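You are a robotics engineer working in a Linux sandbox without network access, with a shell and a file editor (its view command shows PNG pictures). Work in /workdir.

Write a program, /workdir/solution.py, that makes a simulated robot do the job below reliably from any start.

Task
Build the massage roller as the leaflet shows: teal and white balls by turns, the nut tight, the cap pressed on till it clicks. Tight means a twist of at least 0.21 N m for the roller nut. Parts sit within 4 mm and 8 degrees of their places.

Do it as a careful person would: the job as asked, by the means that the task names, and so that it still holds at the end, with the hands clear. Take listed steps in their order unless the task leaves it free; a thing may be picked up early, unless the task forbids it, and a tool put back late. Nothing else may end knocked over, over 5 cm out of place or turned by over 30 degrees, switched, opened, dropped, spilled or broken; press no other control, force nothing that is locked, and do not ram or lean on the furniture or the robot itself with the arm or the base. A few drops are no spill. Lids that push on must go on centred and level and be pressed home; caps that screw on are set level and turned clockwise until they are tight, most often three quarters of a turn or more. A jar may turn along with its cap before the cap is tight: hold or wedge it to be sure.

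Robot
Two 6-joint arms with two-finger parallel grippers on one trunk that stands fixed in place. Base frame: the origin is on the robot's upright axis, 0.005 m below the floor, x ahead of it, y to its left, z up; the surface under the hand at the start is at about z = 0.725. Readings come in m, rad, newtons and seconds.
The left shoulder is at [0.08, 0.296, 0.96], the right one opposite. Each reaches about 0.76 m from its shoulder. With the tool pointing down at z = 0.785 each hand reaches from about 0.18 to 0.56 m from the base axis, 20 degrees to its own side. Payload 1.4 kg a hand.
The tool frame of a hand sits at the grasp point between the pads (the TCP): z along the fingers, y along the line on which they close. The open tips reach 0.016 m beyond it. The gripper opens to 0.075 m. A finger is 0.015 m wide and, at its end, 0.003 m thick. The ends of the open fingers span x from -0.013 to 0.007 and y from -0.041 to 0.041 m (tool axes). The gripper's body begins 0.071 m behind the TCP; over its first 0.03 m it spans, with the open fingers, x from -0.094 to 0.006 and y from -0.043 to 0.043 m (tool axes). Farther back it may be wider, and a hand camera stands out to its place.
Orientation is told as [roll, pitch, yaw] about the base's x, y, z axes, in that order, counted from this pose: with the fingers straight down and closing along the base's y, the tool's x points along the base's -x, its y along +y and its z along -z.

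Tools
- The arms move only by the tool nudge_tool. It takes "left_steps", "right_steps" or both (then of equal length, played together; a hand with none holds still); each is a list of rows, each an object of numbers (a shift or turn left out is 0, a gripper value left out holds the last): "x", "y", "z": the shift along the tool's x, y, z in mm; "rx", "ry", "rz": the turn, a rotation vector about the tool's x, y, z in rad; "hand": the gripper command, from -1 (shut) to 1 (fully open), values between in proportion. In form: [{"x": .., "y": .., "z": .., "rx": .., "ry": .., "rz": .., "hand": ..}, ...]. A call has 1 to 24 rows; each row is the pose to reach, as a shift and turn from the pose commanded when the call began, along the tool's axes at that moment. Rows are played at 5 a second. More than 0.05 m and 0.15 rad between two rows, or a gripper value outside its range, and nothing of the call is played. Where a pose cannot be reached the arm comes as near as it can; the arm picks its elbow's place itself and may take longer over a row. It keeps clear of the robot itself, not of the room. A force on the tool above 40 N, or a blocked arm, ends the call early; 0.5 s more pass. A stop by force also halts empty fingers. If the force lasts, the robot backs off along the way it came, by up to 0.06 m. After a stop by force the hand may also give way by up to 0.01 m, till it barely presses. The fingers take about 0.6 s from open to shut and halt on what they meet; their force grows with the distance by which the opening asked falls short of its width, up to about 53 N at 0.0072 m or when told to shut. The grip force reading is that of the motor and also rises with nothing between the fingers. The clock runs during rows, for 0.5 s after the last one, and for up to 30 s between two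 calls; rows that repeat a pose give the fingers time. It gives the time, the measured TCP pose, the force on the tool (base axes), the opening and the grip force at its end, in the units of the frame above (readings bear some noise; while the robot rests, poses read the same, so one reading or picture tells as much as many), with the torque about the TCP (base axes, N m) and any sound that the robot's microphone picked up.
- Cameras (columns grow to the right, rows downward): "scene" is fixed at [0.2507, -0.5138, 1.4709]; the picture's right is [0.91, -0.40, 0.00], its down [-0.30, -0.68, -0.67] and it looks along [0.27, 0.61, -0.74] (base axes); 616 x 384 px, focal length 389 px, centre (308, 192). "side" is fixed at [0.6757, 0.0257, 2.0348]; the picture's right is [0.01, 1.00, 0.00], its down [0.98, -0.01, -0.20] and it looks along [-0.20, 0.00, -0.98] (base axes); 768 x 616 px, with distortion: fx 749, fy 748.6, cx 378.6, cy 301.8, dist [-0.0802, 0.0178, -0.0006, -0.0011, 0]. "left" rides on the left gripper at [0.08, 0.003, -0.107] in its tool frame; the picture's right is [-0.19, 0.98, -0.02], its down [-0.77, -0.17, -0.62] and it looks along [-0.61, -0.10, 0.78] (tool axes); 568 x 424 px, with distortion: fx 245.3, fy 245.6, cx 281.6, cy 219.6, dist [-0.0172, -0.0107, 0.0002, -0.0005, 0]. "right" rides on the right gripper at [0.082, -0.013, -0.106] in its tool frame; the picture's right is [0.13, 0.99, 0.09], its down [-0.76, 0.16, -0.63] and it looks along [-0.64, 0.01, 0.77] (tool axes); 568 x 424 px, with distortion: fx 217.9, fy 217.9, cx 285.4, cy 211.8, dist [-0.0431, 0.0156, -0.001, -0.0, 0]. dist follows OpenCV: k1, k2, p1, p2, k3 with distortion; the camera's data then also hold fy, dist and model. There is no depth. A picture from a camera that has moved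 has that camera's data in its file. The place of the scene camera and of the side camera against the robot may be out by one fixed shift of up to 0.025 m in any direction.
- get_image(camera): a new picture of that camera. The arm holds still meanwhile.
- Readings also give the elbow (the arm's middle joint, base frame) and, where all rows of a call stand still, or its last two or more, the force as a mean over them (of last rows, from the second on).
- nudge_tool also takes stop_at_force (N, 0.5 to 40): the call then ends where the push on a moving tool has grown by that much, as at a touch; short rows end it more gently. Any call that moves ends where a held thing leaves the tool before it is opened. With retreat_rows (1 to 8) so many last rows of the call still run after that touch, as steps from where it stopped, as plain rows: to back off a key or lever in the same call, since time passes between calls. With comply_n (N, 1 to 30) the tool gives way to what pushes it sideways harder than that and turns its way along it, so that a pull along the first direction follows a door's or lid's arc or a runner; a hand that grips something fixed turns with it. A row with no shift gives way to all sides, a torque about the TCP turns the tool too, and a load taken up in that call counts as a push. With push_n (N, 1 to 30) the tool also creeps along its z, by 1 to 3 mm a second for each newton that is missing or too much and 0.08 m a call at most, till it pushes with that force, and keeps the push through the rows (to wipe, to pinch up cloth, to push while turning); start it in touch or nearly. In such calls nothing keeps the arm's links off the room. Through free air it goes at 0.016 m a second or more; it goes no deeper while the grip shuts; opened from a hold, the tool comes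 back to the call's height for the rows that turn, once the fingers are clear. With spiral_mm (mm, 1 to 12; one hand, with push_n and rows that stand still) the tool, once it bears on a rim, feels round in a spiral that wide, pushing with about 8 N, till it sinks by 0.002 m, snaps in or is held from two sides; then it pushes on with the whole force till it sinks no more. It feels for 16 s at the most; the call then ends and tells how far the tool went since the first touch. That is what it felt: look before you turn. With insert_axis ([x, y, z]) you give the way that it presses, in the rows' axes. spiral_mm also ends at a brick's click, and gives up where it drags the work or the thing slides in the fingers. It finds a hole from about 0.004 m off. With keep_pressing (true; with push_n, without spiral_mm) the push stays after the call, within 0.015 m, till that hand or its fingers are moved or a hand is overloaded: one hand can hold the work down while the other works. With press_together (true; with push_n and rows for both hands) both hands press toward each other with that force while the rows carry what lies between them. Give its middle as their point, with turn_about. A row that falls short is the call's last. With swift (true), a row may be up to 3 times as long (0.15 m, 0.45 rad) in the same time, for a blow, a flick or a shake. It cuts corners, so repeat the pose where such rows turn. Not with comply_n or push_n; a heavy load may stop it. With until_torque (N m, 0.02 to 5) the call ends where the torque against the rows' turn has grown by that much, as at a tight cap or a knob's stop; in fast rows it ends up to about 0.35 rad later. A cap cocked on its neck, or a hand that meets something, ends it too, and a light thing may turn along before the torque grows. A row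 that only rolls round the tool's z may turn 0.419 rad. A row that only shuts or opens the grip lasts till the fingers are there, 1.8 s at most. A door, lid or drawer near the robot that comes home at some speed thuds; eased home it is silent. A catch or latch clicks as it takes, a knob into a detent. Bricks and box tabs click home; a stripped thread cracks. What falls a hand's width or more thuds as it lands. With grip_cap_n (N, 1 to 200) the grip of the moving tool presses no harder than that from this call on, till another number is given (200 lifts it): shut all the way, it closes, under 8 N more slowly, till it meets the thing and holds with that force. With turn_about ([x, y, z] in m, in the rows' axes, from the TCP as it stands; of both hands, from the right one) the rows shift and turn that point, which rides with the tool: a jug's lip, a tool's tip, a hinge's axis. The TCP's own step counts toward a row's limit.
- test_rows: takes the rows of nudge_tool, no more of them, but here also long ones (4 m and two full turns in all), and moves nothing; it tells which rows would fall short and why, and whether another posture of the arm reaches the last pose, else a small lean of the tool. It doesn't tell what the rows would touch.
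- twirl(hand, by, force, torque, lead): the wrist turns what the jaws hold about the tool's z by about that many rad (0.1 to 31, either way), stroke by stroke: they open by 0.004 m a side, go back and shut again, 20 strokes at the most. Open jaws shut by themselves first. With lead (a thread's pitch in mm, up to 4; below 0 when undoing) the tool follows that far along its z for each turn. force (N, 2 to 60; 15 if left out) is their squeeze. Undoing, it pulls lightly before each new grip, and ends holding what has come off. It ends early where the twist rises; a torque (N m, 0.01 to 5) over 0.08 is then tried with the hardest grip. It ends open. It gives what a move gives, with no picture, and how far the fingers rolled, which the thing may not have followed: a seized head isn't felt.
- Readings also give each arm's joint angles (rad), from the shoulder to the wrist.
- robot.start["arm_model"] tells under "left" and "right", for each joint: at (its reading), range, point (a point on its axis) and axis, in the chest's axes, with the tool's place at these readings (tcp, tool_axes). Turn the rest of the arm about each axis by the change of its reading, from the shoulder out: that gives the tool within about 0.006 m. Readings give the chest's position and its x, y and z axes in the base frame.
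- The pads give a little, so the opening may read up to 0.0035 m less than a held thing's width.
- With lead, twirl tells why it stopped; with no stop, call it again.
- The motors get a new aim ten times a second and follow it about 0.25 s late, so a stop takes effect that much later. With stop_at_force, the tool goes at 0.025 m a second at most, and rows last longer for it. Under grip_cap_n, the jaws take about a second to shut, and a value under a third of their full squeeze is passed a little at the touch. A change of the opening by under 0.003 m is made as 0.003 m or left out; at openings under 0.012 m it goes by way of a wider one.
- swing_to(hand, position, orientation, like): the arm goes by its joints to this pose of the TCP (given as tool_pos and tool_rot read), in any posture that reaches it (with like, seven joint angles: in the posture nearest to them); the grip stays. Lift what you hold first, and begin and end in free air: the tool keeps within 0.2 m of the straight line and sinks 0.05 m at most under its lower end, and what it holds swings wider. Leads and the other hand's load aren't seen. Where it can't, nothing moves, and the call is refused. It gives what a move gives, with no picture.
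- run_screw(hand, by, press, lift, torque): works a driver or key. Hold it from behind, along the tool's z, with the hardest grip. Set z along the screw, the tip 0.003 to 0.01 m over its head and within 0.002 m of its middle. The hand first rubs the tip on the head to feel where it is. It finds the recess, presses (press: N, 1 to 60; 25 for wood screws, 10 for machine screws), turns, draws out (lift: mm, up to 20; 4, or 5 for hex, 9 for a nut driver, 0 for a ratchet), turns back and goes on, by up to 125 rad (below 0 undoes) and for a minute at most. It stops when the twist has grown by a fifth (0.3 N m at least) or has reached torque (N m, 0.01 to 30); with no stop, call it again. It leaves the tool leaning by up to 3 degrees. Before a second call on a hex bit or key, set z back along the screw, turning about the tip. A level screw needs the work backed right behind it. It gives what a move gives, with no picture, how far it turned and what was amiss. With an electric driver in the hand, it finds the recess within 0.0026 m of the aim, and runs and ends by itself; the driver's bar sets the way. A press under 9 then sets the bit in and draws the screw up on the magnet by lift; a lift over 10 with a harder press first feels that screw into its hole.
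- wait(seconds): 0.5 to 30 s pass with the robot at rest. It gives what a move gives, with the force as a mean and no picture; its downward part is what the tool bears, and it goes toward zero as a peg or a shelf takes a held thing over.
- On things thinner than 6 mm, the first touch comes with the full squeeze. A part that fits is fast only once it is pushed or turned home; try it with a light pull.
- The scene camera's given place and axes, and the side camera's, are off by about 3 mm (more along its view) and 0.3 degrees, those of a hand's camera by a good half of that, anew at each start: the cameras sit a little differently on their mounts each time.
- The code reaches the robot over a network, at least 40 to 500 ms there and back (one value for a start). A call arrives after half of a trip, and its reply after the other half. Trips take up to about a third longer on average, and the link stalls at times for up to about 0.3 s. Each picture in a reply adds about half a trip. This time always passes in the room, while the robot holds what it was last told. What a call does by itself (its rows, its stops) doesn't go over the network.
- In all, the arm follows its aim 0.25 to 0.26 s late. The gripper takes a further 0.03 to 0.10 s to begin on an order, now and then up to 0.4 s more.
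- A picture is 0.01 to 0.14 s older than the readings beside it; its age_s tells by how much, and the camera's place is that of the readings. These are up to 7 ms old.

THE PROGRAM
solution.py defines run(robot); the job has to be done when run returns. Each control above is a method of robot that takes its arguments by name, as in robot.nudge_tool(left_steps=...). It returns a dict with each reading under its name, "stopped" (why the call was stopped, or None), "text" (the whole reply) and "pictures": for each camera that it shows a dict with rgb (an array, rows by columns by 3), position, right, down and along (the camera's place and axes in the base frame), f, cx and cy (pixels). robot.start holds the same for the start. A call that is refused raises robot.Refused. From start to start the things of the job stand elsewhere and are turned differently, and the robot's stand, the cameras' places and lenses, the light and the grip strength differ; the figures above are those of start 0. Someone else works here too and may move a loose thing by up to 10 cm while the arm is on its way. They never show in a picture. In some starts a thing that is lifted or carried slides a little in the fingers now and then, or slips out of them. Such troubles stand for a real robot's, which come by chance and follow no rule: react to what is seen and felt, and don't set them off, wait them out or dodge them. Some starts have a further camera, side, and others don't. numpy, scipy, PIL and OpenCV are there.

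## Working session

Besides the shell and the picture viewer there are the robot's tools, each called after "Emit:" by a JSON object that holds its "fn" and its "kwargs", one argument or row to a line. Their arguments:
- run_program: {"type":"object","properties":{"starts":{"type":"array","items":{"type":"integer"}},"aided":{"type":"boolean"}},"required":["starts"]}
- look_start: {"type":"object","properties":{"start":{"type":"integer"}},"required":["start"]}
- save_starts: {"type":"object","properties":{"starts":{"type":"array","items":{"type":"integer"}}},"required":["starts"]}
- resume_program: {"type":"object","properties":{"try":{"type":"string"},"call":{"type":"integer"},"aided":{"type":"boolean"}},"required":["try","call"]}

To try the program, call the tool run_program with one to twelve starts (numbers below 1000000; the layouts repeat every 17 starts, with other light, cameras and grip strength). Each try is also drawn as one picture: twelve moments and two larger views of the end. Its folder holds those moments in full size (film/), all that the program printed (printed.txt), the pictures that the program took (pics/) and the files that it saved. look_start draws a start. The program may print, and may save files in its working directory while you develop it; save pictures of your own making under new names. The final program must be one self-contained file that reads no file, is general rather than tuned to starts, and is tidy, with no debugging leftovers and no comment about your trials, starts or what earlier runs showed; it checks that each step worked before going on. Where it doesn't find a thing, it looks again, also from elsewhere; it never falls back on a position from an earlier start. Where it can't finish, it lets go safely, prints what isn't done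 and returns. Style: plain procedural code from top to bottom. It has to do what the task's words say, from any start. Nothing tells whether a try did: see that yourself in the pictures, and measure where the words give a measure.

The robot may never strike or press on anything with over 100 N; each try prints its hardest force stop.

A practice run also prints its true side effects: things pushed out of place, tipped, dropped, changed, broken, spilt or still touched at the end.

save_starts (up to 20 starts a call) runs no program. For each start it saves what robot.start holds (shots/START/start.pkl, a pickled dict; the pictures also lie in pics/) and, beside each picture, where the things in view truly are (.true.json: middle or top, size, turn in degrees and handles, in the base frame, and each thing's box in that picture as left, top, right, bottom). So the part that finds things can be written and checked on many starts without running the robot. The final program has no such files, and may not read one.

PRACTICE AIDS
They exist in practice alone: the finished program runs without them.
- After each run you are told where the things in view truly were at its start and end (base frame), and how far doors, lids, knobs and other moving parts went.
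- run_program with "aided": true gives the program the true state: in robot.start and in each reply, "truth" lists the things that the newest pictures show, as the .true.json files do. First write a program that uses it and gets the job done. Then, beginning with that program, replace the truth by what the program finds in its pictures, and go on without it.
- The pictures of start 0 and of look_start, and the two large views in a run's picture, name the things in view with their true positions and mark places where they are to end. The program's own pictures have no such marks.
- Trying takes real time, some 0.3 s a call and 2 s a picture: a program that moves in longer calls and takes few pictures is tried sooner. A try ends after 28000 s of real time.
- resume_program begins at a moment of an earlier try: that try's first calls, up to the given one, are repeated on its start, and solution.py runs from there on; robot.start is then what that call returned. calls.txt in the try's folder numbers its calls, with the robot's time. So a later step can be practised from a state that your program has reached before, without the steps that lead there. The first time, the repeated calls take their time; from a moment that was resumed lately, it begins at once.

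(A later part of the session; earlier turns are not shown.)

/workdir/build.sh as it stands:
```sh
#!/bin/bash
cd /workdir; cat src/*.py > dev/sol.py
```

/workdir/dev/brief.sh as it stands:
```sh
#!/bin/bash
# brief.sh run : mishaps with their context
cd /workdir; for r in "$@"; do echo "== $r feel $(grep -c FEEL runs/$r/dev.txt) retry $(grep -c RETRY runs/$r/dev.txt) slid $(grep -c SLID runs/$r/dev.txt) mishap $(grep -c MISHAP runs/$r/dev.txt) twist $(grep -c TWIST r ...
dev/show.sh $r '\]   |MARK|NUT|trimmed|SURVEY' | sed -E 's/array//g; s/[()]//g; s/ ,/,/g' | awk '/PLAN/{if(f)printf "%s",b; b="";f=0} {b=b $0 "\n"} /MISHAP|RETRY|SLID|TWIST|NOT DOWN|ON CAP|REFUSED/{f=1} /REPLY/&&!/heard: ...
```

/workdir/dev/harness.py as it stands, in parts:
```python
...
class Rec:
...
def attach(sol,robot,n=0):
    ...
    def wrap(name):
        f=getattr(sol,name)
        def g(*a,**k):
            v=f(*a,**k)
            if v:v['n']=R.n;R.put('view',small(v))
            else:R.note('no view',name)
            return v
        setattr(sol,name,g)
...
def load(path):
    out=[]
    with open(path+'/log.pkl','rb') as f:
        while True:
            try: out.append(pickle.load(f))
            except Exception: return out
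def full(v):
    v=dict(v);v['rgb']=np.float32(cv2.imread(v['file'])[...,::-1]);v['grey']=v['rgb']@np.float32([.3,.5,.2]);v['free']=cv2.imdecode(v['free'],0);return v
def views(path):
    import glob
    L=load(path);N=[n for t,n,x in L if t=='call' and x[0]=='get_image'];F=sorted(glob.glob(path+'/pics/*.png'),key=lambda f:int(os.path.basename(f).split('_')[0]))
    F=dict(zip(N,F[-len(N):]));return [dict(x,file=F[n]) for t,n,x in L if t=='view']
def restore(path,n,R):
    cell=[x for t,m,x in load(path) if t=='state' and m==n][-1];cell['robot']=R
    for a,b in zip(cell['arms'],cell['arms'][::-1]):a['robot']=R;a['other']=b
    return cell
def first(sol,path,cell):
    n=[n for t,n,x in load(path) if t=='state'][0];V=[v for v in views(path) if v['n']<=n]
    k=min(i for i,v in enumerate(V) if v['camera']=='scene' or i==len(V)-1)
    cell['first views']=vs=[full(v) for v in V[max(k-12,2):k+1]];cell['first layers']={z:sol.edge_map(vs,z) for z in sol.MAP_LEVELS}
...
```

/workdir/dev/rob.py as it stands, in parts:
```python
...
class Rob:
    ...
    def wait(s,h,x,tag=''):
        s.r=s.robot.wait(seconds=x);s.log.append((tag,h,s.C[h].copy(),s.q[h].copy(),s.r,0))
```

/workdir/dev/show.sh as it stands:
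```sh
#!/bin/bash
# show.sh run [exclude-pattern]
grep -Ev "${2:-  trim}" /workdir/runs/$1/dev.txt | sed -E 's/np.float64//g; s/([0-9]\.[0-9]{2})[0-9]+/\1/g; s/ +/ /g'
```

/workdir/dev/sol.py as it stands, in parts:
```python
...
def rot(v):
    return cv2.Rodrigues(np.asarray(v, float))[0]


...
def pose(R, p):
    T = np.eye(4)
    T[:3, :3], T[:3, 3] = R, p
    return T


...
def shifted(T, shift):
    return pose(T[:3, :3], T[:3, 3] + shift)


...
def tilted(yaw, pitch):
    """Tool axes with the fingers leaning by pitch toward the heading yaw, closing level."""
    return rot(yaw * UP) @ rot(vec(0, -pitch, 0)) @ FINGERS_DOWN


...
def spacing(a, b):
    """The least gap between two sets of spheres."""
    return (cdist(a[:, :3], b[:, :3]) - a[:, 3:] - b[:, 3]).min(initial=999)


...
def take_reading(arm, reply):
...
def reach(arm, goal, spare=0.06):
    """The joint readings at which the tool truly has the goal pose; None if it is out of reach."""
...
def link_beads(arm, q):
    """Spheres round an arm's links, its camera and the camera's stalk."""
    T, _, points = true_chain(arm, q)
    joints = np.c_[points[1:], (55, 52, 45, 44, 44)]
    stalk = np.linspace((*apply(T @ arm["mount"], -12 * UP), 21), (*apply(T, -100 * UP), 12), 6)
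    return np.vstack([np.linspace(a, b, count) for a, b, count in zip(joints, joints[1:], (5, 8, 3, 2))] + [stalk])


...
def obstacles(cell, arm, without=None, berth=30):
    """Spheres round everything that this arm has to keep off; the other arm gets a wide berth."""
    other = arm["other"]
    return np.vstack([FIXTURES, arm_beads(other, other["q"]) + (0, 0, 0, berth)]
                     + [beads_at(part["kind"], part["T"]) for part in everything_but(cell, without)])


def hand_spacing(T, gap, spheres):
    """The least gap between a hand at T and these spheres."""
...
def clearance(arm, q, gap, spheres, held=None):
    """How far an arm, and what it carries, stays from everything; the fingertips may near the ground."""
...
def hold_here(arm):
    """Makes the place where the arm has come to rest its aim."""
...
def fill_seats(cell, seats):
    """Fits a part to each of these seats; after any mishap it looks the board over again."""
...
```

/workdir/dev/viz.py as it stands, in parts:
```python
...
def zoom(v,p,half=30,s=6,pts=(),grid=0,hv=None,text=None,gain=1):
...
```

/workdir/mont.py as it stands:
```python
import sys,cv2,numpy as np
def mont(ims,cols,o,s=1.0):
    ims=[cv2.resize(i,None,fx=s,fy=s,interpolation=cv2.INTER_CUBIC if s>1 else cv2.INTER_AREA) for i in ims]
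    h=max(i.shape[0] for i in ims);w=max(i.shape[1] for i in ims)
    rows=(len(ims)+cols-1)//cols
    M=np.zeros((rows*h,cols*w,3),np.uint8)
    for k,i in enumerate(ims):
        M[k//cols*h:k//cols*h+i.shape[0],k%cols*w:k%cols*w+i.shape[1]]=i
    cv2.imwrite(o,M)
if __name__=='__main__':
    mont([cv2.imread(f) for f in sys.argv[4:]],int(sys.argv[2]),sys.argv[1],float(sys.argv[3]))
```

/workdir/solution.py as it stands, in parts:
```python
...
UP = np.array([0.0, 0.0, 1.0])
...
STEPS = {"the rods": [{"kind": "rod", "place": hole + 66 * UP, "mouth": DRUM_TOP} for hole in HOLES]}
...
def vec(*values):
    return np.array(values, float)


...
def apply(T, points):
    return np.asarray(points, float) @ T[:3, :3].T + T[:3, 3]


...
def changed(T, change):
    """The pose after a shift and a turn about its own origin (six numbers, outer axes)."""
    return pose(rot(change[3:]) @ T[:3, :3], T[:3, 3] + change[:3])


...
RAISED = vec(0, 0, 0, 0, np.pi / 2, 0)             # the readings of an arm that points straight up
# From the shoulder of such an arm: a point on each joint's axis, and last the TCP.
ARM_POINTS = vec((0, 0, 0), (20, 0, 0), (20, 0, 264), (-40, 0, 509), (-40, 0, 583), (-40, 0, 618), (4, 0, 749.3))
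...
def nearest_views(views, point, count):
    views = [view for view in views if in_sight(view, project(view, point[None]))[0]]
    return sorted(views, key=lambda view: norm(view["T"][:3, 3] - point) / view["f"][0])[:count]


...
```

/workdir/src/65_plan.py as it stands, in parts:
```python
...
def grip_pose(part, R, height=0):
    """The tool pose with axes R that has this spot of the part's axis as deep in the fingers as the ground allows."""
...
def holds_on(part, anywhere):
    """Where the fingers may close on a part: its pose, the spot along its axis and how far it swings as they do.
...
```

```bash
cd /workdir && cat > dev/rods_only.py <<'E'
import sys,os,pickle;sys.path.insert(0,'/workdir/dev')
import harness,sol
def run(robot):
    for k in list(sol.STEPS)[1:]:del sol.STEPS[k]
    sol.run(harness.attach(sol,robot))
E
./build.sh && cp dev/rods_only.py solution.py && cat dev/viz.py
```

```text
import sys,pickle;sys.path.insert(0,'/workdir/dev');sys.path.insert(0,'/workdir')
import os;os.environ['OMP_NUM_THREADS']=os.environ['OPENBLAS_NUM_THREADS']='1'
from sol import *
from mont import mont
np.set_printoptions(suppress=True,linewidth=170,precision=2)
def frame(v,p):
    d=unit(p-v['T'][:3,3]);r=unit(np.cross(d,UP));return r,np.cross(r,d),d
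def zoom(v,p,half=30,s=6,pts=(),grid=0,hv=None,text=None,gain=1):
    p=vec(*p);r,u,d=frame(v,p);hv=hv or half
    a=(np.arange(int(2*half*s))+.5)/s-half;b=(np.arange(int(2*hv*s))+.5)/s-hv
    P=p+a[None,:,None]*r-b[:,None,None]*u
    im=cv2.remap(np.float32(v['rgb']),np.float32(project(v,P)),None,cv2.INTER_CUBIC)
    im=np.ascontiguousarray(np.uint8(np.clip(im*gain,0,255))[...,::-1]);e=v['T'][:3,3];D=norm(p-e)
    for k,X in enumerate(pts):
        X=np.reshape(X,(-1,3))-e;X=X*(D/(X@d))[:,None]
        for x,y in zip((X@r+half)*s-.5,(hv-X@u)*s-.5):
            if abs(x)<5e3 and abs(y)<5e3:cv2.circle(im,(int(x*16),int(y*16)),10,[(0,0,255),(0,255,0),(255,0,255),(0,255,255),(255,100,0)][k%5],-1,cv2.LINE_AA,4)
    if text is not None:cv2.putText(im,str(text),(3,13),0,.45,(0,255,255),1,cv2.LINE_AA)
    return im
def thaw(v):
    v['rgb']=np.float32(v['rgb']);v['grey']=v['rgb']@LUMA
    if 'free' not in v:v['free']=np.ones(v['grey'].shape,np.uint8)
    return v
def over(v,parts=(),s=1.0,T=None):
    im=np.ascontiguousarray(np.uint8(np.clip(v['rgb']*(0.6+0.4*v['free'][...,None]),0,255))[...,::-1]);im=cv2.resize(im,None,fx=s,fy=s)
    T=v['T'] if T is None else T;eye=T[:3,3]
    P=[(np.vstack([board_lines(eye)[0],PEGS]),(0,0,255))]
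    for q in parts:
        e=edges(SHAPES[q['kind']],q['T'],eye)[0];P.append((e[~hides(SHAPES[q['kind']],q['T'],e,eye,-.2)],(255,0,0)))
    for X,c in P:
        if len(X):
          for x,y in (project(v,X,T)+.5)*s-.5:
            if abs(x)<5e3 and abs(y)<5e3:cv2.circle(im,(int(x*16),int(y*16)),10,c,-1,cv2.LINE_AA,4)
    cv2.putText(im,'%s %s'%(v.get('n'),v.get('score')),(3,13),0,.45,(0,255,255),1,cv2.LINE_AA)
    return im
```

Emit:
{"fn": "run_program", "kwargs": {
  "starts": [222]
}}

```text
start 222: the program ran to its end; ended at 346 s after 189 calls; force stops 0; side effects: none; picture: runs/034_start222/film.png
truly, at the start (base frame, m): steel rod middle [0.654, 0.15, 0.784], turned -66.0 degrees; steel rod middle [0.647, 0.129, 0.784], turned -80.0 degrees; steel rod middle [0.64, 0.074, 0.784], turned 142.0 degrees; steel rod middle [0.627, 0.031, 0.784], turned 78.0 degrees; massage ball middle [0.538, 0.16, 0.744], turned -144.0 degrees; massage ball middle [0.482, 0.061, 0.744], turned -163.0 degrees; massage ball middle [0.445, 0.114, 0.744], turned -29.0 degrees; massage ball middle [0.501, -0.235, 0.744], turned -28.0 degrees; massage ball middle [0.419, 0.182, 0.744], turned -46.0 degrees; massage ball middle [0.469, -0.266, 0.744], turned -153.0 degrees; massage ball middle [0.338, -0.309, 0.736], turned 124.0 degrees; massage ball middle [0.433, -0.155, 0.744], turned 150.0 degrees; massage ball middle [0.507, -0.141, 0.744], turned 36.0 degrees; massage ball middle [0.319, -0.2, 0.736], turned 14.0 degrees; massage ball middle [0.416, -0.043, 0.744], turned -64.0 degrees; massage ball middle [0.49, 0.113, 0.744], turned -45.0 degrees
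truly, at the end (base frame, m): steel rod middle [0.569, -0.036, 0.796], turned -102.0 degrees; steel rod middle [0.567, -0.077, 0.796], turned -80.0 degrees; steel rod middle [0.528, -0.034, 0.796], turned 124.0 degrees; steel rod middle [0.526, -0.075, 0.796], turned 69.0 degrees; massage ball middle [0.538, 0.16, 0.744], turned -144.0 degrees; massage ball middle [0.482, 0.061, 0.744], turned -163.0 degrees; massage ball middle [0.445, 0.114, 0.744], turned -29.0 degrees; massage ball middle [0.501, -0.235, 0.744], turned -28.0 degrees; massage ball middle [0.419, 0.182, 0.744], turned -46.0 degrees; massage ball middle [0.469, -0.266, 0.744], turned -153.0 degrees; massage ball middle [0.338, -0.309, 0.736], turned 124.0 degrees; massage ball middle [0.433, -0.155, 0.744], turned 150.0 degrees; massage ball middle [0.507, -0.141, 0.744], turned 36.0 degrees; massage ball middle [0.319, -0.2, 0.736], turned 14.0 degrees; massage ball middle [0.416, -0.043, 0.744], turned -64.0 degrees; massage ball middle [0.49, 0.113, 0.744], turned -45.0 degrees
The massage roller is built.
```

```bash
cd /workdir && cp old/final_033.py solution.py && dev/brief.sh 034_start222; dev/show.sh 034_start222 | grep -E 'PLAN|pick|gap' | cut -c1-200; sed -n 95,135p runs/033_start222/calls.txt | cut -c1-160; ls runs/033_start222/pics | sed -n 1,140p | grep png | tr '\n' ' '
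```

```text
== 034_start222 feel 0 retry 0 slid 2 mishap 0 twist 0 oncap 0 [156 292] MARK part cpu 53
[39 80] PLAN 'left', 'rod', [ 85.7, 133.75, 53.27], 1.0, [-20.7, 20.7, 66. ], [ 1.05, -0.31, -0.63, 5., 1.33]
[41 112] pick 50 0.68 [-0.99 -0.05 -0.11] 90.79 True
[43 114] pick 28 0.70 [ 2.69 -1.2 0.51] 79.66 True
[47 121] pick 0 0.65 [-0.67 -2.16 0.08] 87.56 True
[48 122] gap 6.6 [-1.96 -1.18 3.96]
[56 135] SLID 0.54 0.37 [ 0.23 -0.04 -8.69 0. -0.01 -0. ]
[70 149] entered [ 0.18 -0.46 -7.43]
[76 156] SITS rod 0.52 [ 0.18 -0.08 1.14]
[80 167] PLAN 'left', 'rod', [75.3, 90.1, 53.26], 1.0, [-20.7, -20.7, 66. ], [ 1.05, -0.31, -0.47, 5., 1.38]
[82 174] pick 50 0.76 [-0.29 -0.63 -0. ] 90.37 True
[84 176] pick 28 0.70 [ 0.68 -0.55 0.15] 79.52 True
[88 182] pick 0 0.62 [-1.29 -4.88 0.25] 75.58 True
[89 184] gap 6.6 [ 0.75 -1.61 1.71]
[94 195] SLID 0.70 0.58 [-0.86 -0.34 -4.37 0. 0. -0. ]
[105 206] entered [ 0.24 0.01 -6.57]
[112 215] SITS rod 0.64 [-0.13 0.44 -1.16]
[39 80] PLAN ('left', 'rod', array([ 85.7 , 133.75, 53.27]), (1.0), array([-20.7, 20.7, 66. ]), array([ 1.05, -0.31, -0.63, 5. , 1.33]))
[41 112] pick 50 0.68 [-0.99 -0.05 -0.11] 90.79 True
[43 114] pick 28 0.70 [ 2.69 -1.2 0.51] 79.66 True
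[47 121] pick 0 0.65 [-0.67 -2.16 0.08] 87.56 True
[48 122] gap 6.6 [-1.96 -1.18 3.96]
[80 167] PLAN ('left', 'rod', array([75.3 , 90.1 , 53.26]), (1.0), array([-20.7, -20.7, 66. ]), array([ 1.05, -0.31, -0.47, 5. , 1.38]))
[82 174] pick 50 0.76 [-0.29 -0.63 -0. ] 90.37 True
[84 176] pick 28 0.70 [ 0.68 -0.55 0.15] 79.52 True
[88 182] pick 0 0.62 [-1.29 -4.88 0.25] 75.58 True
[89 184] gap 6.6 [ 0.75 -1.61 1.71]
[117 227] PLAN ('right', 'rod', array([ 91.08, 189.17, 53.3 ]), (1.0), array([ 20.7, -20.7, 66. ]), array([1.35, 0.94, 0.94, 5. , 4.56]))
[120 237] pick 50 0.69 [-2.36 -0.03 -0.32] 0.0 True
[122 239] pick 28 0.68 [ 1.02 -1.04 -0.25] 4.76 True
[124 242] pick 0 0.69 [ 0.91 0.08 -0.33] 44.10 True
[125 244] gap 6.7 [-0.57 -1.44 0.72]
[156 292] PLAN ('left', 'rod', array([ 96.69, 210.21, 53.51]), (1.0), array([20.7, 20.7, 66. ]), array([ 1.2 , -0.31, -0.94, 5. , 1.63]))
[158 298] pick 50 0.71 [-1.29 0.18 -0.2 ] 85.75 True
[160 300] pick 28 0.78 [-0.12 -0.17 -0.01] 78.68 True
[162 303] pick 0 0.77 [-0.21 0.4 -0.34] 78.87 True
[163 305] gap 6.7 [ 1.28 -1.53 1.11]
95 200.8 s nudge_tool
96 201.9 s nudge_tool
97 203.1 s nudge_tool
98 204.3 s nudge_tool
99 205.5 s nudge_tool
100 206.7 s nudge_tool
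101 210.8 s nudge_tool
102 212.1 s nudge_tool
103 213.2 s nudge_tool
104 214.4 s nudge_tool
105 214.4 s get_image
106 214.9 s get_image
107 217.4 s nudge_tool
108 217.4 s get_image
109 217.9 s get_image
110 220.2 s nudge_tool
111 220.3 s get_image
112 220.7 s get_image
113 222.4 s nudge_tool
114 222.5 s get_image
115 223.0 s get_image
116 224.7 s nudge_tool
117 224.8 s get_image
118 225.2 s get_image
119 226.9 s nudge_tool
120 228.1 s nudge_tool
121 229.3 s nudge_tool
122 230.5 s nudge_tool
123 231.8 s nudge_tool
124 232.9 s nudge_tool
125 234.1 s nudge_tool
126 235.3 s nudge_tool
127 236.5 s nudge_tool
128 236.7 s get_image
129 237.2 s get_image
130 238.4 s nudge_tool
131 239.6 s nudge_tool
132 240.8 s nudge_tool
133 242.0 s nudge_tool
134 245.2 s nudge_tool
135 245.2 s get_image
000_left.png 000_right.png 000_scene.png 000_side.png 005_left.png 008_right.png 016_left.png 018_left.png 021_left.png 023_left.png 026_left.png 028_left.png 033_right.png 036_right.png 039_right.png 041_right.png 044_right.png 046_right.png 050_scene.png 053_left.png 055_left.png 059_left.png 065_left.png 066_right.png 069_left.png 070_right.png 074_left.png 075_right.png 083_left.png 084_right.png 091_left.png 092_right.png 100_left.png 102_left.png 104_left.png 110_left.png 111_right.png 114_left.png 115_right.png 127_left.png 128_right.png 130_left.png 131_right.png 133_left.png 134_right.png 137_left.png 138_right.png 140_left.png 141_right.png 152_left.png 153_right.png 159_left.png 160_right.png 170_right.png 172_right.png 174_right.png 184_left.png 187_left.png 189_left.png 191_left.png 193_left.png 196_left.png 200_right.png 202_right.png 204_right.png 207_right.png 209_right.png 212_scene.png 215_left.png 217_left.png 
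```

View /workdir/runs/033_start222/film.png

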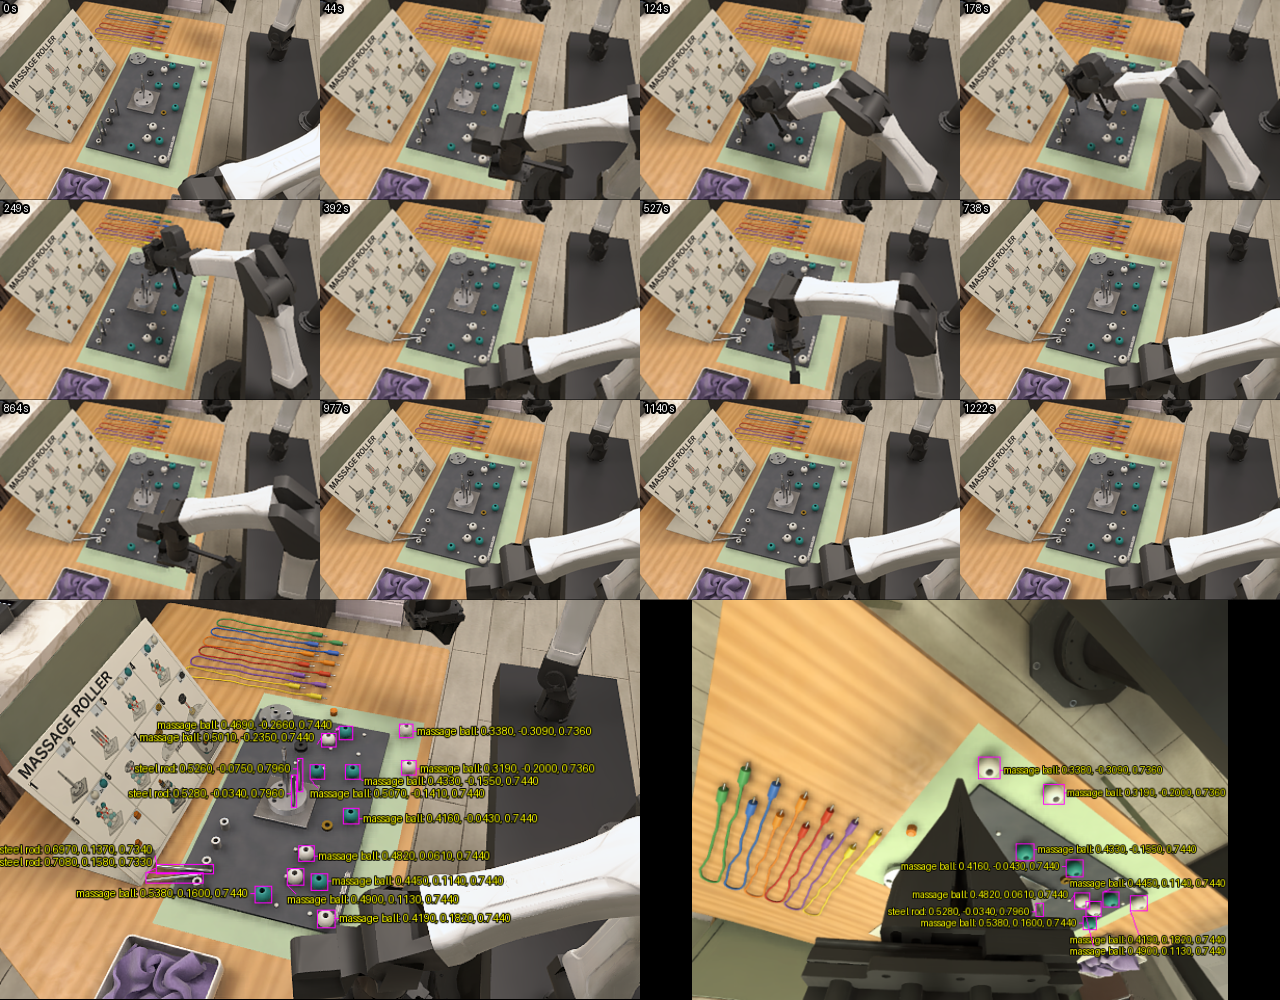

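```bash
cd /workdir && cat > dev/resume222.py <<'E'
import sys,os,pickle;sys.path.insert(0,'/workdir/dev')
import harness,sol
from sol import *
def run(robot):
    R=harness.attach(sol,robot,0);p='/workdir/runs/034_start222'
    cell=harness.restore(p,117,R);harness.first(sol,p,cell)
    r=R.wait(seconds=.5)
    for a in cell['arms']:take_reading(a,r)
    for a in cell['arms']:hold_here(a)
    real=sol.survey
    def survey(cell):
        if cell['surveys']>=3:raise SystemExit
        return real(cell)
    sol.survey=survey
    try:
        sol.survey(cell);print(sol.fill_seats(cell,cell['seats']))
    except SystemExit:pass
E
cp dev/resume222.py solution.py; sed -n 172,214p runs/033_start222/calls.txt | tr '\n' ';'
```

```text
172 321.6 s nudge_tool;173 321.6 s get_image;174 325.1 s nudge_tool;175 325.2 s get_image;176 329.1 s nudge_tool;177 329.1 s get_image;178 332.6 s nudge_tool;179 332.7 s get_image;180 335.8 s nudge_tool;181 336.5 s swing_to;182 336.6 s get_image;183 369.6 s nudge_tool;184 369.7 s get_image;185 373.6 s nudge_tool;186 373.6 s get_image;187 377.1 s nudge_tool;188 377.1 s get_image;189 381.0 s nudge_tool;190 381.1 s get_image;191 384.5 s nudge_tool;192 384.6 s get_image;193 388.5 s nudge_tool;194 388.5 s get_image;195 391.6 s nudge_tool;196 392.4 s swing_to;197 395.4 s nudge_tool;198 395.4 s get_image;199 399.3 s nudge_tool;200 399.4 s get_image;201 402.1 s nudge_tool;202 402.1 s get_image;203 406.0 s nudge_tool;204 406.1 s get_image;205 409.5 s nudge_tool;206 409.6 s get_image;207 413.5 s nudge_tool;208 413.5 s get_image;209 416.6 s nudge_tool;210 417.4 s swing_to;211 417.5 s get_image;212 450.5 s nudge_tool;213 450.6 s get_image;214 454.4 s nudge_tool;
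```

Emit:
{"fn": "resume_program", "kwargs": {
  "try": "033_start222",
  "call": 211
}}

```text
start 222: the program ran to its end; ended at 553 s after 59 calls; force stops 0; side effects: none; picture: runs/035_start222/film.png
truly, at the start (base frame, m): steel rod middle [0.654, 0.15, 0.784], turned -66.0 degrees; steel rod middle [0.647, 0.129, 0.784], turned -80.0 degrees; steel rod middle [0.64, 0.074, 0.784], turned 142.0 degrees; steel rod middle [0.627, 0.031, 0.784], turned 78.0 degrees; massage ball middle [0.538, 0.16, 0.744], turned -144.0 degrees; massage ball middle [0.482, 0.061, 0.744], turned -163.0 degrees; massage ball middle [0.445, 0.114, 0.744], turned -29.0 degrees; massage ball middle [0.501, -0.235, 0.744], turned -28.0 degrees; massage ball middle [0.419, 0.182, 0.744], turned -46.0 degrees; massage ball middle [0.469, -0.266, 0.744], turned -153.0 degrees; massage ball middle [0.338, -0.309, 0.736], turned 124.0 degrees; massage ball middle [0.433, -0.155, 0.744], turned 150.0 degrees; massage ball middle [0.507, -0.141, 0.744], turned 36.0 degrees; massage ball middle [0.319, -0.2, 0.736], turned 14.0 degrees; massage ball middle [0.416, -0.043, 0.744], turned -64.0 degrees; massage ball middle [0.49, 0.113, 0.744], turned -45.0 degrees
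truly, at the end (base frame, m): steel rod middle [0.708, 0.158, 0.733], turned 73.0 degrees; steel rod middle [0.697, 0.137, 0.734], turned 97.0 degrees; steel rod middle [0.528, -0.034, 0.796], turned 123.0 degrees; steel rod middle [0.526, -0.075, 0.796], turned 71.0 degrees; massage ball middle [0.538, 0.16, 0.744], turned -144.0 degrees; massage ball middle [0.482, 0.061, 0.744], turned -163.0 degrees; massage ball middle [0.445, 0.114, 0.744], turned -29.0 degrees; massage ball middle [0.501, -0.235, 0.744], turned -28.0 degrees; massage ball middle [0.419, 0.182, 0.744], turned -46.0 degrees; massage ball middle [0.469, -0.266, 0.744], turned -153.0 degrees; massage ball middle [0.338, -0.309, 0.736], turned 124.0 degrees; massage ball middle [0.433, -0.155, 0.744], turned 150.0 degrees; massage ball middle [0.507, -0.141, 0.744], turned 36.0 degrees; massage ball middle [0.319, -0.2, 0.736], turned 14.0 degrees; massage ball middle [0.416, -0.043, 0.744], turned -64.0 degrees; massage ball middle [0.49, 0.113, 0.744], turned -45.0 degrees
```

```bash
cd /workdir && cp old/final_033.py solution.py; dev/show.sh 035_start222 'travel' | cut -c1-260; cat > dev/t86.py <<'E'
from viz import *
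import harness as H,sol,collections
sol.note=lambda *a:0
ims=[]
p='runs/035_start222'
N=[n for t,n,x in H.load(p) if t=='state'];print(N)
for n in N:
    cell=H.restore(p,n,None)
    parts=[q for q in cell['loose'] if q['kind']=='rod']
    for part in parts:print(n,apply(part['T'],[-53*UP,53*UP]).round().tolist())
    V=[H.full(v) for v in H.views(p) if n-29<v['n']<=n];c=vec(150,210,0)
    ims+=[zoom(v,c,90,2.4,[apply(part['T'],np.linspace(-53*UP,53*UP,7)) for part in parts],text=(v['n']),gain=1.1,hv=70) for v in nearest_views(V,c,3)+V[-1:]]
    for a in cell['arms']:print(apply(changed(a['base'],a['errors'][:6]),[(708,158,733),(697,137,734),(528,-34,796),a['shoulder']]).round().tolist(),a['range'])
mont(ims,4,'v/a.png')
E
python dev/t86.py
```

```text
[30 471] base 0.72 [0. 0.21] 0
[30 471] fallen [138.55 197.67 5.02] [ 0.98 0.19 -0.02] 0.53 0.27 0.26
[30 471] fallen [139.61 197.77 5.05] [-0.98 -0.19 0.03] 0.54 0.28 0.24
[30 471] fallen [139.73 197.79 5.04] [-0.98 -0.19 0.03] 0.54 0.27 0.25
[30 471] fallen [154.1 219.04 2.03] [-0.91 -0.39 0.13] 0.46 0.24 0.21
[30 471] fallen [154.17 219.09 1.94] [ 0.91 0.39 -0.13] 0.46 0.24 0.20
[30 471] fallen [156.57 221.21 -1.95] [ 0.94 0.32 -0.13] 0.51 0.25 0.33
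[30 471] fallen [167.58 225.03 -4.37] [ 0.94 0.32 -0.13] 0.50 0.25 0.28
[30 471] fallen [163.71 227.2 -2.7 ] [-0.96 -0.21 0.18] 0.48 0.24 0.10
[30 471] fallen [162.11 204.12 -2.94] [ 0.98 0.16 -0.14] 0.45 0.26 0.15
[30 471] fallen [161.83 204.24 -2.94] [-0.99 -0.11 0.12] 0.46 0.22 0.17
[30 471] fallen [173.75 205.06 -4.63] [ 0.97 0.19 -0.17] 0.48 0.22 0.14
[30 471] fallen [188.83 208.73 -6.3 ] [-0.96 -0.22 0.15] 0.43 0.21 0.10
[30 471] fallen [182.64 207.07 -5.71] [-0.97 -0.21 0.16] 0.47 0.21 0.10
[30 471] fallen [182.69 207.09 -5.73] [ 0.97 0.21 -0.16] 0.46 0.21 0.10
[30 471] SURVEY 12 18 [('di', 98, -227, 15, (1.0), (0.68)), ('te', -110, 165, 14, (1.0), (0.88)), ('te', -132, 7, 14, (1.0), (0.87)), ('te', -20, 215, 15, (1.0), (0.86)), ('te', -110, -105, 14, (1.0), (0.85)), ('te', -69, -214, 15, (1.0), (0.85)), ('te', -37, 
[30 471] MARK part cpu 59
[30 471] PLAN None
[30 471] MISHAP
[59 552] base 0.69 [0.12 0.02] -1
[59 552] fallen [140.23 199.11 4.01] [0.99 0.16 0. ] 0.51 0.28 0.28
[59 552] fallen [140.27 199.1 4.02] [-0.99 -0.16 -0. ] 0.51 0.28 0.28
[59 552] fallen [140.3 199.12 4.01] [-0.99 -0.16 -0. ] 0.51 0.28 0.27
[59 552] fallen [141.8 213.65 2.27] [ 0.91 0.42 -0.05] 0.47 0.23 0.19
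[59 552] fallen [141.9 213.75 2.34] [-0.91 -0.42 0.04] 0.47 0.23 0.19
[59 552] fallen [153.15 219.07 1.72] [-0.93 -0.35 0.14] 0.48 0.24 0.24
[59 552] fallen [159.01 223.25 -2.54] [ 0.94 0.32 -0.1 ] 0.48 0.23 0.16
[59 552] fallen [159.61 223.35 -2.06] [-0.94 -0.32 0.13] 0.49 0.25 0.11
[59 552] fallen [156.46 223.55 3.15] [-0.94 -0.29 0.16] 0.54 0.24 0.22
[59 552] fallen [168.1 201.41 1.32] [-0.99 -0.07 -0.12] 0.40 0.26 0.06
[59 552] fallen [168.34 205.07 -4.11] [0.99 0.14 0.02] 0.39 0.20 0.14
[59 552] fallen [166.61 204.83 -3.25] [ 0.99 0.06 -0.1 ] 0.43 0.22 0.22
[59 552] fallen [148.39 225.61 2.16] [ 0.96 0.11 -0.27] 0.48 0.24 0.06
[59 552] fallen [149.31 222.08 5.27] [-0.98 -0.03 0.18] 0.43 0.25 0.12
[59 552] fallen [149.36 222.41 5.2 ] [ 0.98 0.04 -0.17] 0.43 0.26 0.11
[59 552] SURVEY 13 18 [('di', 98, -227, 15, (1.0), (0.67)), ('te', -110, 165, 14, (1.0), (0.88)), ('te', -132, 7, 14, (1.0), (0.87)), ('te', -110, -105, 14, (1.0), (0.87)), ('te', -69, -214, 15, (1.0), (0.87)), ('te', -20, 215, 15, (1.0), (0.87)), ('te', -37, 
[59 552] MARK part cpu 118
[59 552] PLAN None
[59 552] MISHAP
[30, 59]
30 [[192.0, 208.0, 4.0], [88.0, 188.0, 7.0]]
30 [[107.0, 205.0, 10.0], [206.0, 238.0, -4.0]]
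[[151.0, 221.0, 8.0], [141.0, 200.0, 9.0], [-21.0, 21.0, 69.0], [-505.0, 333.0, 229.0]] [[-2.58 -1.54  0.03 -1.54  0.03 -2.06]
 [ 3.02  2.06  3.05  1.54  3.11  2.06]]
[[149.0, 215.0, 13.0], [139.0, 193.0, 13.0], [-25.0, 16.0, 72.0], [-486.0, -267.0, 227.0]] [[-2.58 -1.54  0.03 -1.54  0.03 -2.06]
 [ 3.02  2.06  3.05  1.54  3.11  2.06]]
59 [[206.0, 239.0, -4.0], [106.0, 208.0, 13.0]]
59 [[88.0, 190.0, 4.0], [193.0, 208.0, 4.0]]
[[151.0, 221.0, 7.0], [141.0, 200.0, 8.0], [-21.0, 21.0, 69.0], [-505.0, 333.0, 228.0]] [[-2.58 -1.54  0.03 -1.54  0.03 -2.06]
 [ 3.02  2.06  3.05  1.54  3.11  2.06]]
[[149.0, 214.0, 13.0], [139.0, 193.0, 14.0], [-25.0, 16.0, 72.0], [-486.0, -267.0, 228.0]] [[-2.58 -1.54  0.03 -1.54  0.03 -2.06]
 [ 3.02  2.06  3.05  1.54  3.11  2.06]]
```

View /workdir/v/a.png

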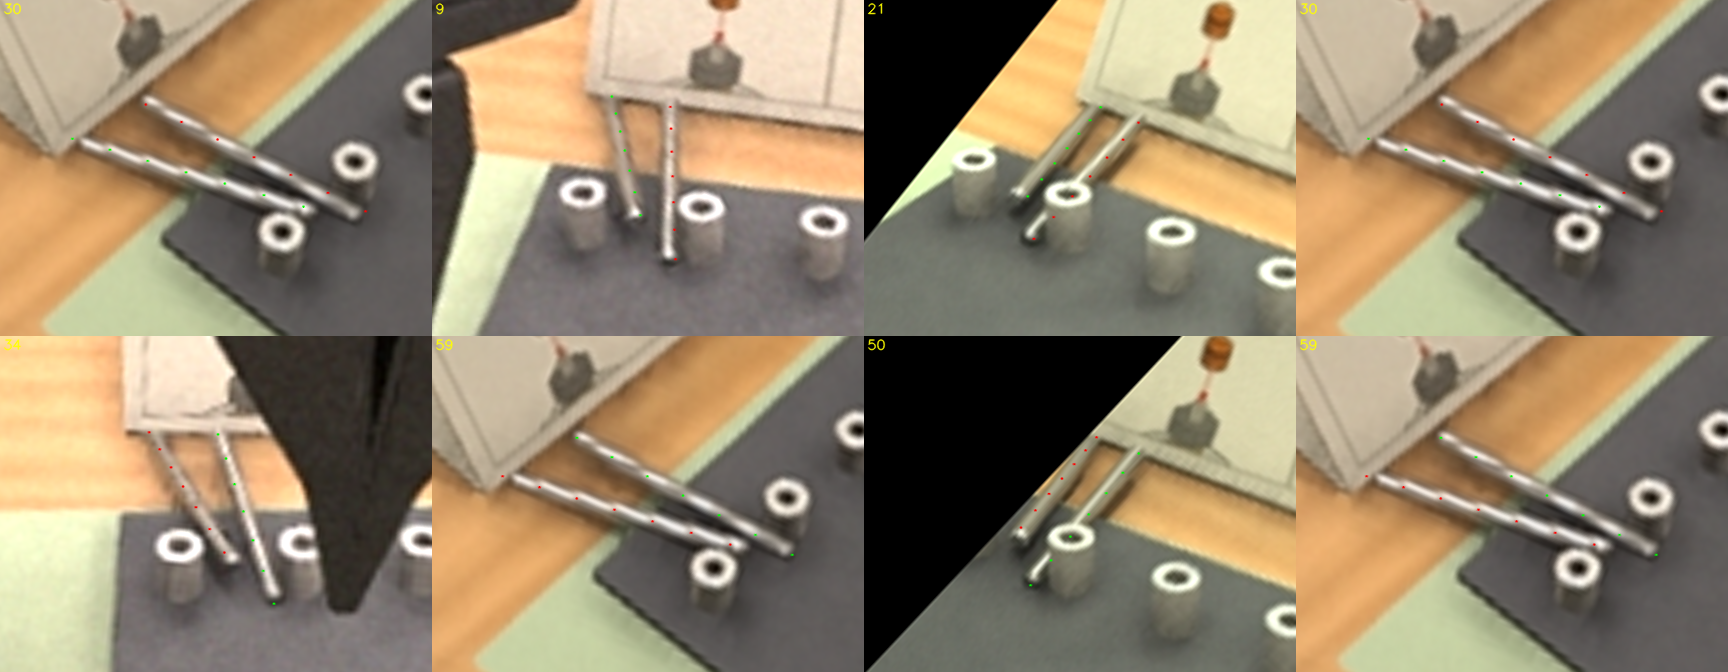

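```bash
cd /workdir && nproc && cat > dev/t87.py <<'E'
from viz import *
import harness as H,sol,collections
from multiprocessing import Pool
sol.note=lambda *a:0
CASES=(('031_start4',343),('031_start110',346),('031_start5',485),('035_start222',30),('035_start222',59))
def one(c):
    r,n=c;out=[];cell=H.restore('runs/'+r,n,None);rng=np.random.default_rng(0)
    for part in [q for q in cell['loose'] if q['kind']=='rod']:
        out.append('%s %s %s'%(r,n,apply(part['T'],[-53*UP,53*UP]).round().tolist()))
        for arm in cell['arms']:
            arm['offset']=np.zeros(6);why=collections.Counter();sp=obstacles(cell,arm,part);ok=[]
            Ts=[T for T,h,s in holds_on(part,False)][::9]
            for _ in range(40000):
                T=Ts[rng.integers(len(Ts))];h,sw,pitch,yaw=rng.uniform((0,-.9,0,-.8),(48,.9,np.pi,.8));yaw+=np.pi*rng.integers(2);pitch*=rng.choice((-1,1))
                axes,spot=rot(sw*UP)@T[:3,:3],apply(T,h*UP);R=axes@tilted(yaw,pitch)
                if R[2,2]>-.15:continue
                if reach(arm,pose(R,spot-14*R[:,2]),0) is None:why['reach']+=1;continue
                tool=grip_pose(dict(part,T=T),R,h)
                if tool is None:why['ground']+=1;continue
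                q=reach(arm,tool,.025)
                if q is None or reach(arm,shifted(tool,50*UP),.025) is None:why['reach2']+=1;continue
                gap=16+35*sw**2
                if min(hand_spacing(tool,g,sp) for g in(8,gap))<.5:why['spheres']+=1;continue
                if spacing(link_beads(arm,q),sp)<.5:why['links']+=1;continue
                if clearance(arm,q,gap,sp)<.5:why['bulk']+=1;continue
                why['ok']+=1;ok.append((*spot,sw,wrap(yaw,np.pi),np.arccos(-R[2,2]),(spot-tool[:3,3])@R[:,2],hand_spacing(tool,gap+7,sp),clearance(arm,q,gap,sp)))
            out.append('  %s %s'%(arm['hand'],dict(why)))
            if ok:out.append(str(np.percentile(ok,(0,50,100),axis=0)))
    return '\n'.join(out)
print('\n'.join(Pool(4).map(one,CASES)))
E
time python dev/t87.py
```

```text
2
031_start4 343 [[175.0, 61.0, -1.0], [176.0, 167.0, 0.0]]
  left {'reach': 17538, 'ground': 202, 'spheres': 41, 'reach2': 12, 'ok': 1, 'links': 1}
[[175.63 142.15   0.21   0.62  -0.43   0.99  17.     4.27   2.78]
 [175.63 142.15   0.21   0.62  -0.43   0.99  17.     4.27   2.78]
 [175.63 142.15   0.21   0.62  -0.43   0.99  17.     4.27   2.78]]
  right {'reach': 17495, 'ground': 202, 'spheres': 31, 'reach2': 12, 'bulk': 13, 'links': 21}
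031_start110 346 [[197.0, 170.0, 1.0], [92.0, 160.0, 7.0]]
  left {'reach': 16963, 'ground': 600, 'reach2': 36, 'spheres': 212}
  right {'reach': 16651, 'ground': 774, 'links': 50, 'reach2': 38, 'bulk': 64, 'spheres': 187}
031_start5 485 [[196.0, 145.0, -4.0], [126.0, 68.0, 16.0]]
  left {'reach': 15008, 'ground': 508, 'spheres': 1039, 'bulk': 607, 'links': 121, 'ok': 376, 'reach2': 196}
[[129.81  72.5   -0.93  -0.88  -0.79   0.3    6.    -2.6    0.52]
 [151.72  96.51   8.65   0.2    0.4    0.65  13.     3.71   4.11]
 [185.18 133.18  14.92   0.89   0.8    0.92  17.    25.48  13.87]]
  right {'reach': 15361, 'spheres': 744, 'links': 627, 'bulk': 339, 'ok': 186, 'reach2': 122, 'ground': 366}
[[129.42  72.08  -0.16  -0.89  -0.8    0.41   3.5   -2.69   0.55]
 [149.12  93.66   9.39   0.3    0.28   0.74  11.5    4.81   4.56]
 [182.49 130.23  15.03   0.89   0.71   1.02  17.    19.16  13.61]]
035_start222 30 [[192.0, 208.0, 4.0], [88.0, 188.0, 7.0]]
  left {'reach': 15729, 'ground': 1122, 'reach2': 76, 'bulk': 12, 'spheres': 860, 'ok': 10}
[[162.49 202.29   3.74  -0.9   -0.49   0.8   10.5   -2.25   0.57]
 [177.99 205.35   3.95  -0.47   0.34   0.88  13.    -0.38   1.08]
 [185.58 206.86   4.39   0.5    0.48   1.    14.     4.14   6.04]]
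  right {'reach': 17707, 'ground': 47, 'spheres': 7}
035_start222 30 [[107.0, 205.0, 10.0], [206.0, 238.0, -4.0]]
  left {'reach': 15968, 'spheres': 616, 'ground': 1007, 'links': 16, 'bulk': 71, 'ok': 24, 'reach2': 54}
[[147.52 218.18  -0.    -0.46  -0.78   0.59  12.5   -2.24   0.59]
 [159.39 222.16   2.45   0.02  -0.33   0.83  15.5    0.77   1.91]
 [176.95 228.04   4.1    0.55   0.73   0.94  17.     6.44   3.56]]
  right {'reach': 17965}
035_start222 59 [[206.0, 239.0, -4.0], [106.0, 208.0, 13.0]]
  left {'reach': 15982, 'spheres': 963, 'ground': 665, 'ok': 50, 'bulk': 83, 'links': 28, 'reach2': 85}
[[127.54 214.68  -0.6   -0.84  -0.78   0.67   9.    -1.79   0.66]
 [161.62 225.13   3.57  -0.    -0.25   0.84  15.25   2.86   2.  ]
 [186.02 232.62   9.39   0.83   0.73   0.96  17.     7.29   5.65]]
  right {'reach': 17741}
035_start222 59 [[88.0, 190.0, 4.0], [193.0, 208.0, 4.0]]
  left {'reach': 15761, 'spheres': 684, 'ground': 1261, 'reach2': 59, 'ok': 6, 'bulk': 18}
[[142.71 199.52   4.14  -0.79  -0.59   0.8   10.    -2.72   0.52]
 [178.46 205.41   4.29  -0.16   0.01   0.88  12.25  -1.03   0.86]
 [181.77 205.96   4.31   0.34   0.41   0.97  17.     4.15   1.83]]
  right {'reach': 17935, 'ground': 43, 'spheres': 2}
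real	0m31.242s
user	0m55.864s
sys	0m0.092s
```

```bash
cd /workdir && cat > dev/t88.py <<'E'
from viz import *
import harness as H,sol,collections
sol.note=lambda *a:0
CASES=(('031_start4',343),('031_start110',346),('035_start222',30))
for r,n in CASES:
    cell=H.restore('runs/'+r,n,None)
    for part in [q for q in cell['loose'] if q['kind']=='rod']:
        print(r,n,apply(part['T'],[-53*UP,53*UP]).round().tolist())
        for arm in cell['arms']:
            arm['offset']=np.zeros(6);sp=obstacles(cell,arm,part);print(' ',arm['hand'],apply(changed(arm['base'],arm['errors'][:6]),arm['shoulder']).round())
            T=[T for T,h,s in holds_on(part,False) if T[0,2]<0][0]
            for h in range(48,-49,-8):
              best=None
              for sw,pitch in itertools.product(np.linspace(-.9,.9,19),np.arange(.3,2.8,.03)):
                axes,spot=rot(sw*UP)@T[:3,:3],apply(T,h*UP)
                for yaw in(0,np.pi):
                  R=axes@tilted(yaw,pitch if yaw else -pitch)
                  if R[2,2]>-.15 or reach(arm,pose(R,spot-14*R[:,2]),0) is None:continue
                  tool=grip_pose(dict(part,T=T),R,h)
                  if tool is None:continue
                  q=reach(arm,tool,.025)
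                  if q is None or reach(arm,shifted(tool,50*UP),.025) is None:continue
                  gap=16+35*sw**2;room=min(clearance(arm,q,gap,sp),hand_spacing(tool,8,sp)+2)
                  if best is None or room>best[0]:best=(room,sw,np.arccos(-R[2,2]),tool,gap,q)
              if best:
                room,sw,lean,tool,gap,q=best;k=np.argmin([hand_spacing(tool,gap,s[None]) for s in sp]);L=link_beads(arm,q)
                print('    ',spot.round(),'room %.1f swing %.1f lean %.2f hand %.1f'%(room,sw,lean,hand_spacing(tool,gap,sp)),sp[k].round(),'links %.1f'%spacing(L,sp),'cam',L[-6].round())
E
time python dev/t88.py
```

```text
031_start4 343 [[175.0, 61.0, -1.0], [176.0, 167.0, 0.0]]
  left [-502.  381.  231.]
  right [-468. -229.  237.]
031_start110 346 [[197.0, 170.0, 1.0], [92.0, 160.0, 7.0]]
  left [-545.  -56.  227.]
  right [-111. -472.  230.]
035_start222 30 [[192.0, 208.0, 4.0], [88.0, 188.0, 7.0]]
  left [-505.  333.  229.]
  right [-486. -267.  227.]
035_start222 30 [[107.0, 205.0, 10.0], [206.0, 238.0, -4.0]]
  left [-505.  333.  229.]
  right [-486. -267.  227.]
real	0m6.593s
user	0m6.506s
sys	0m0.048s
```

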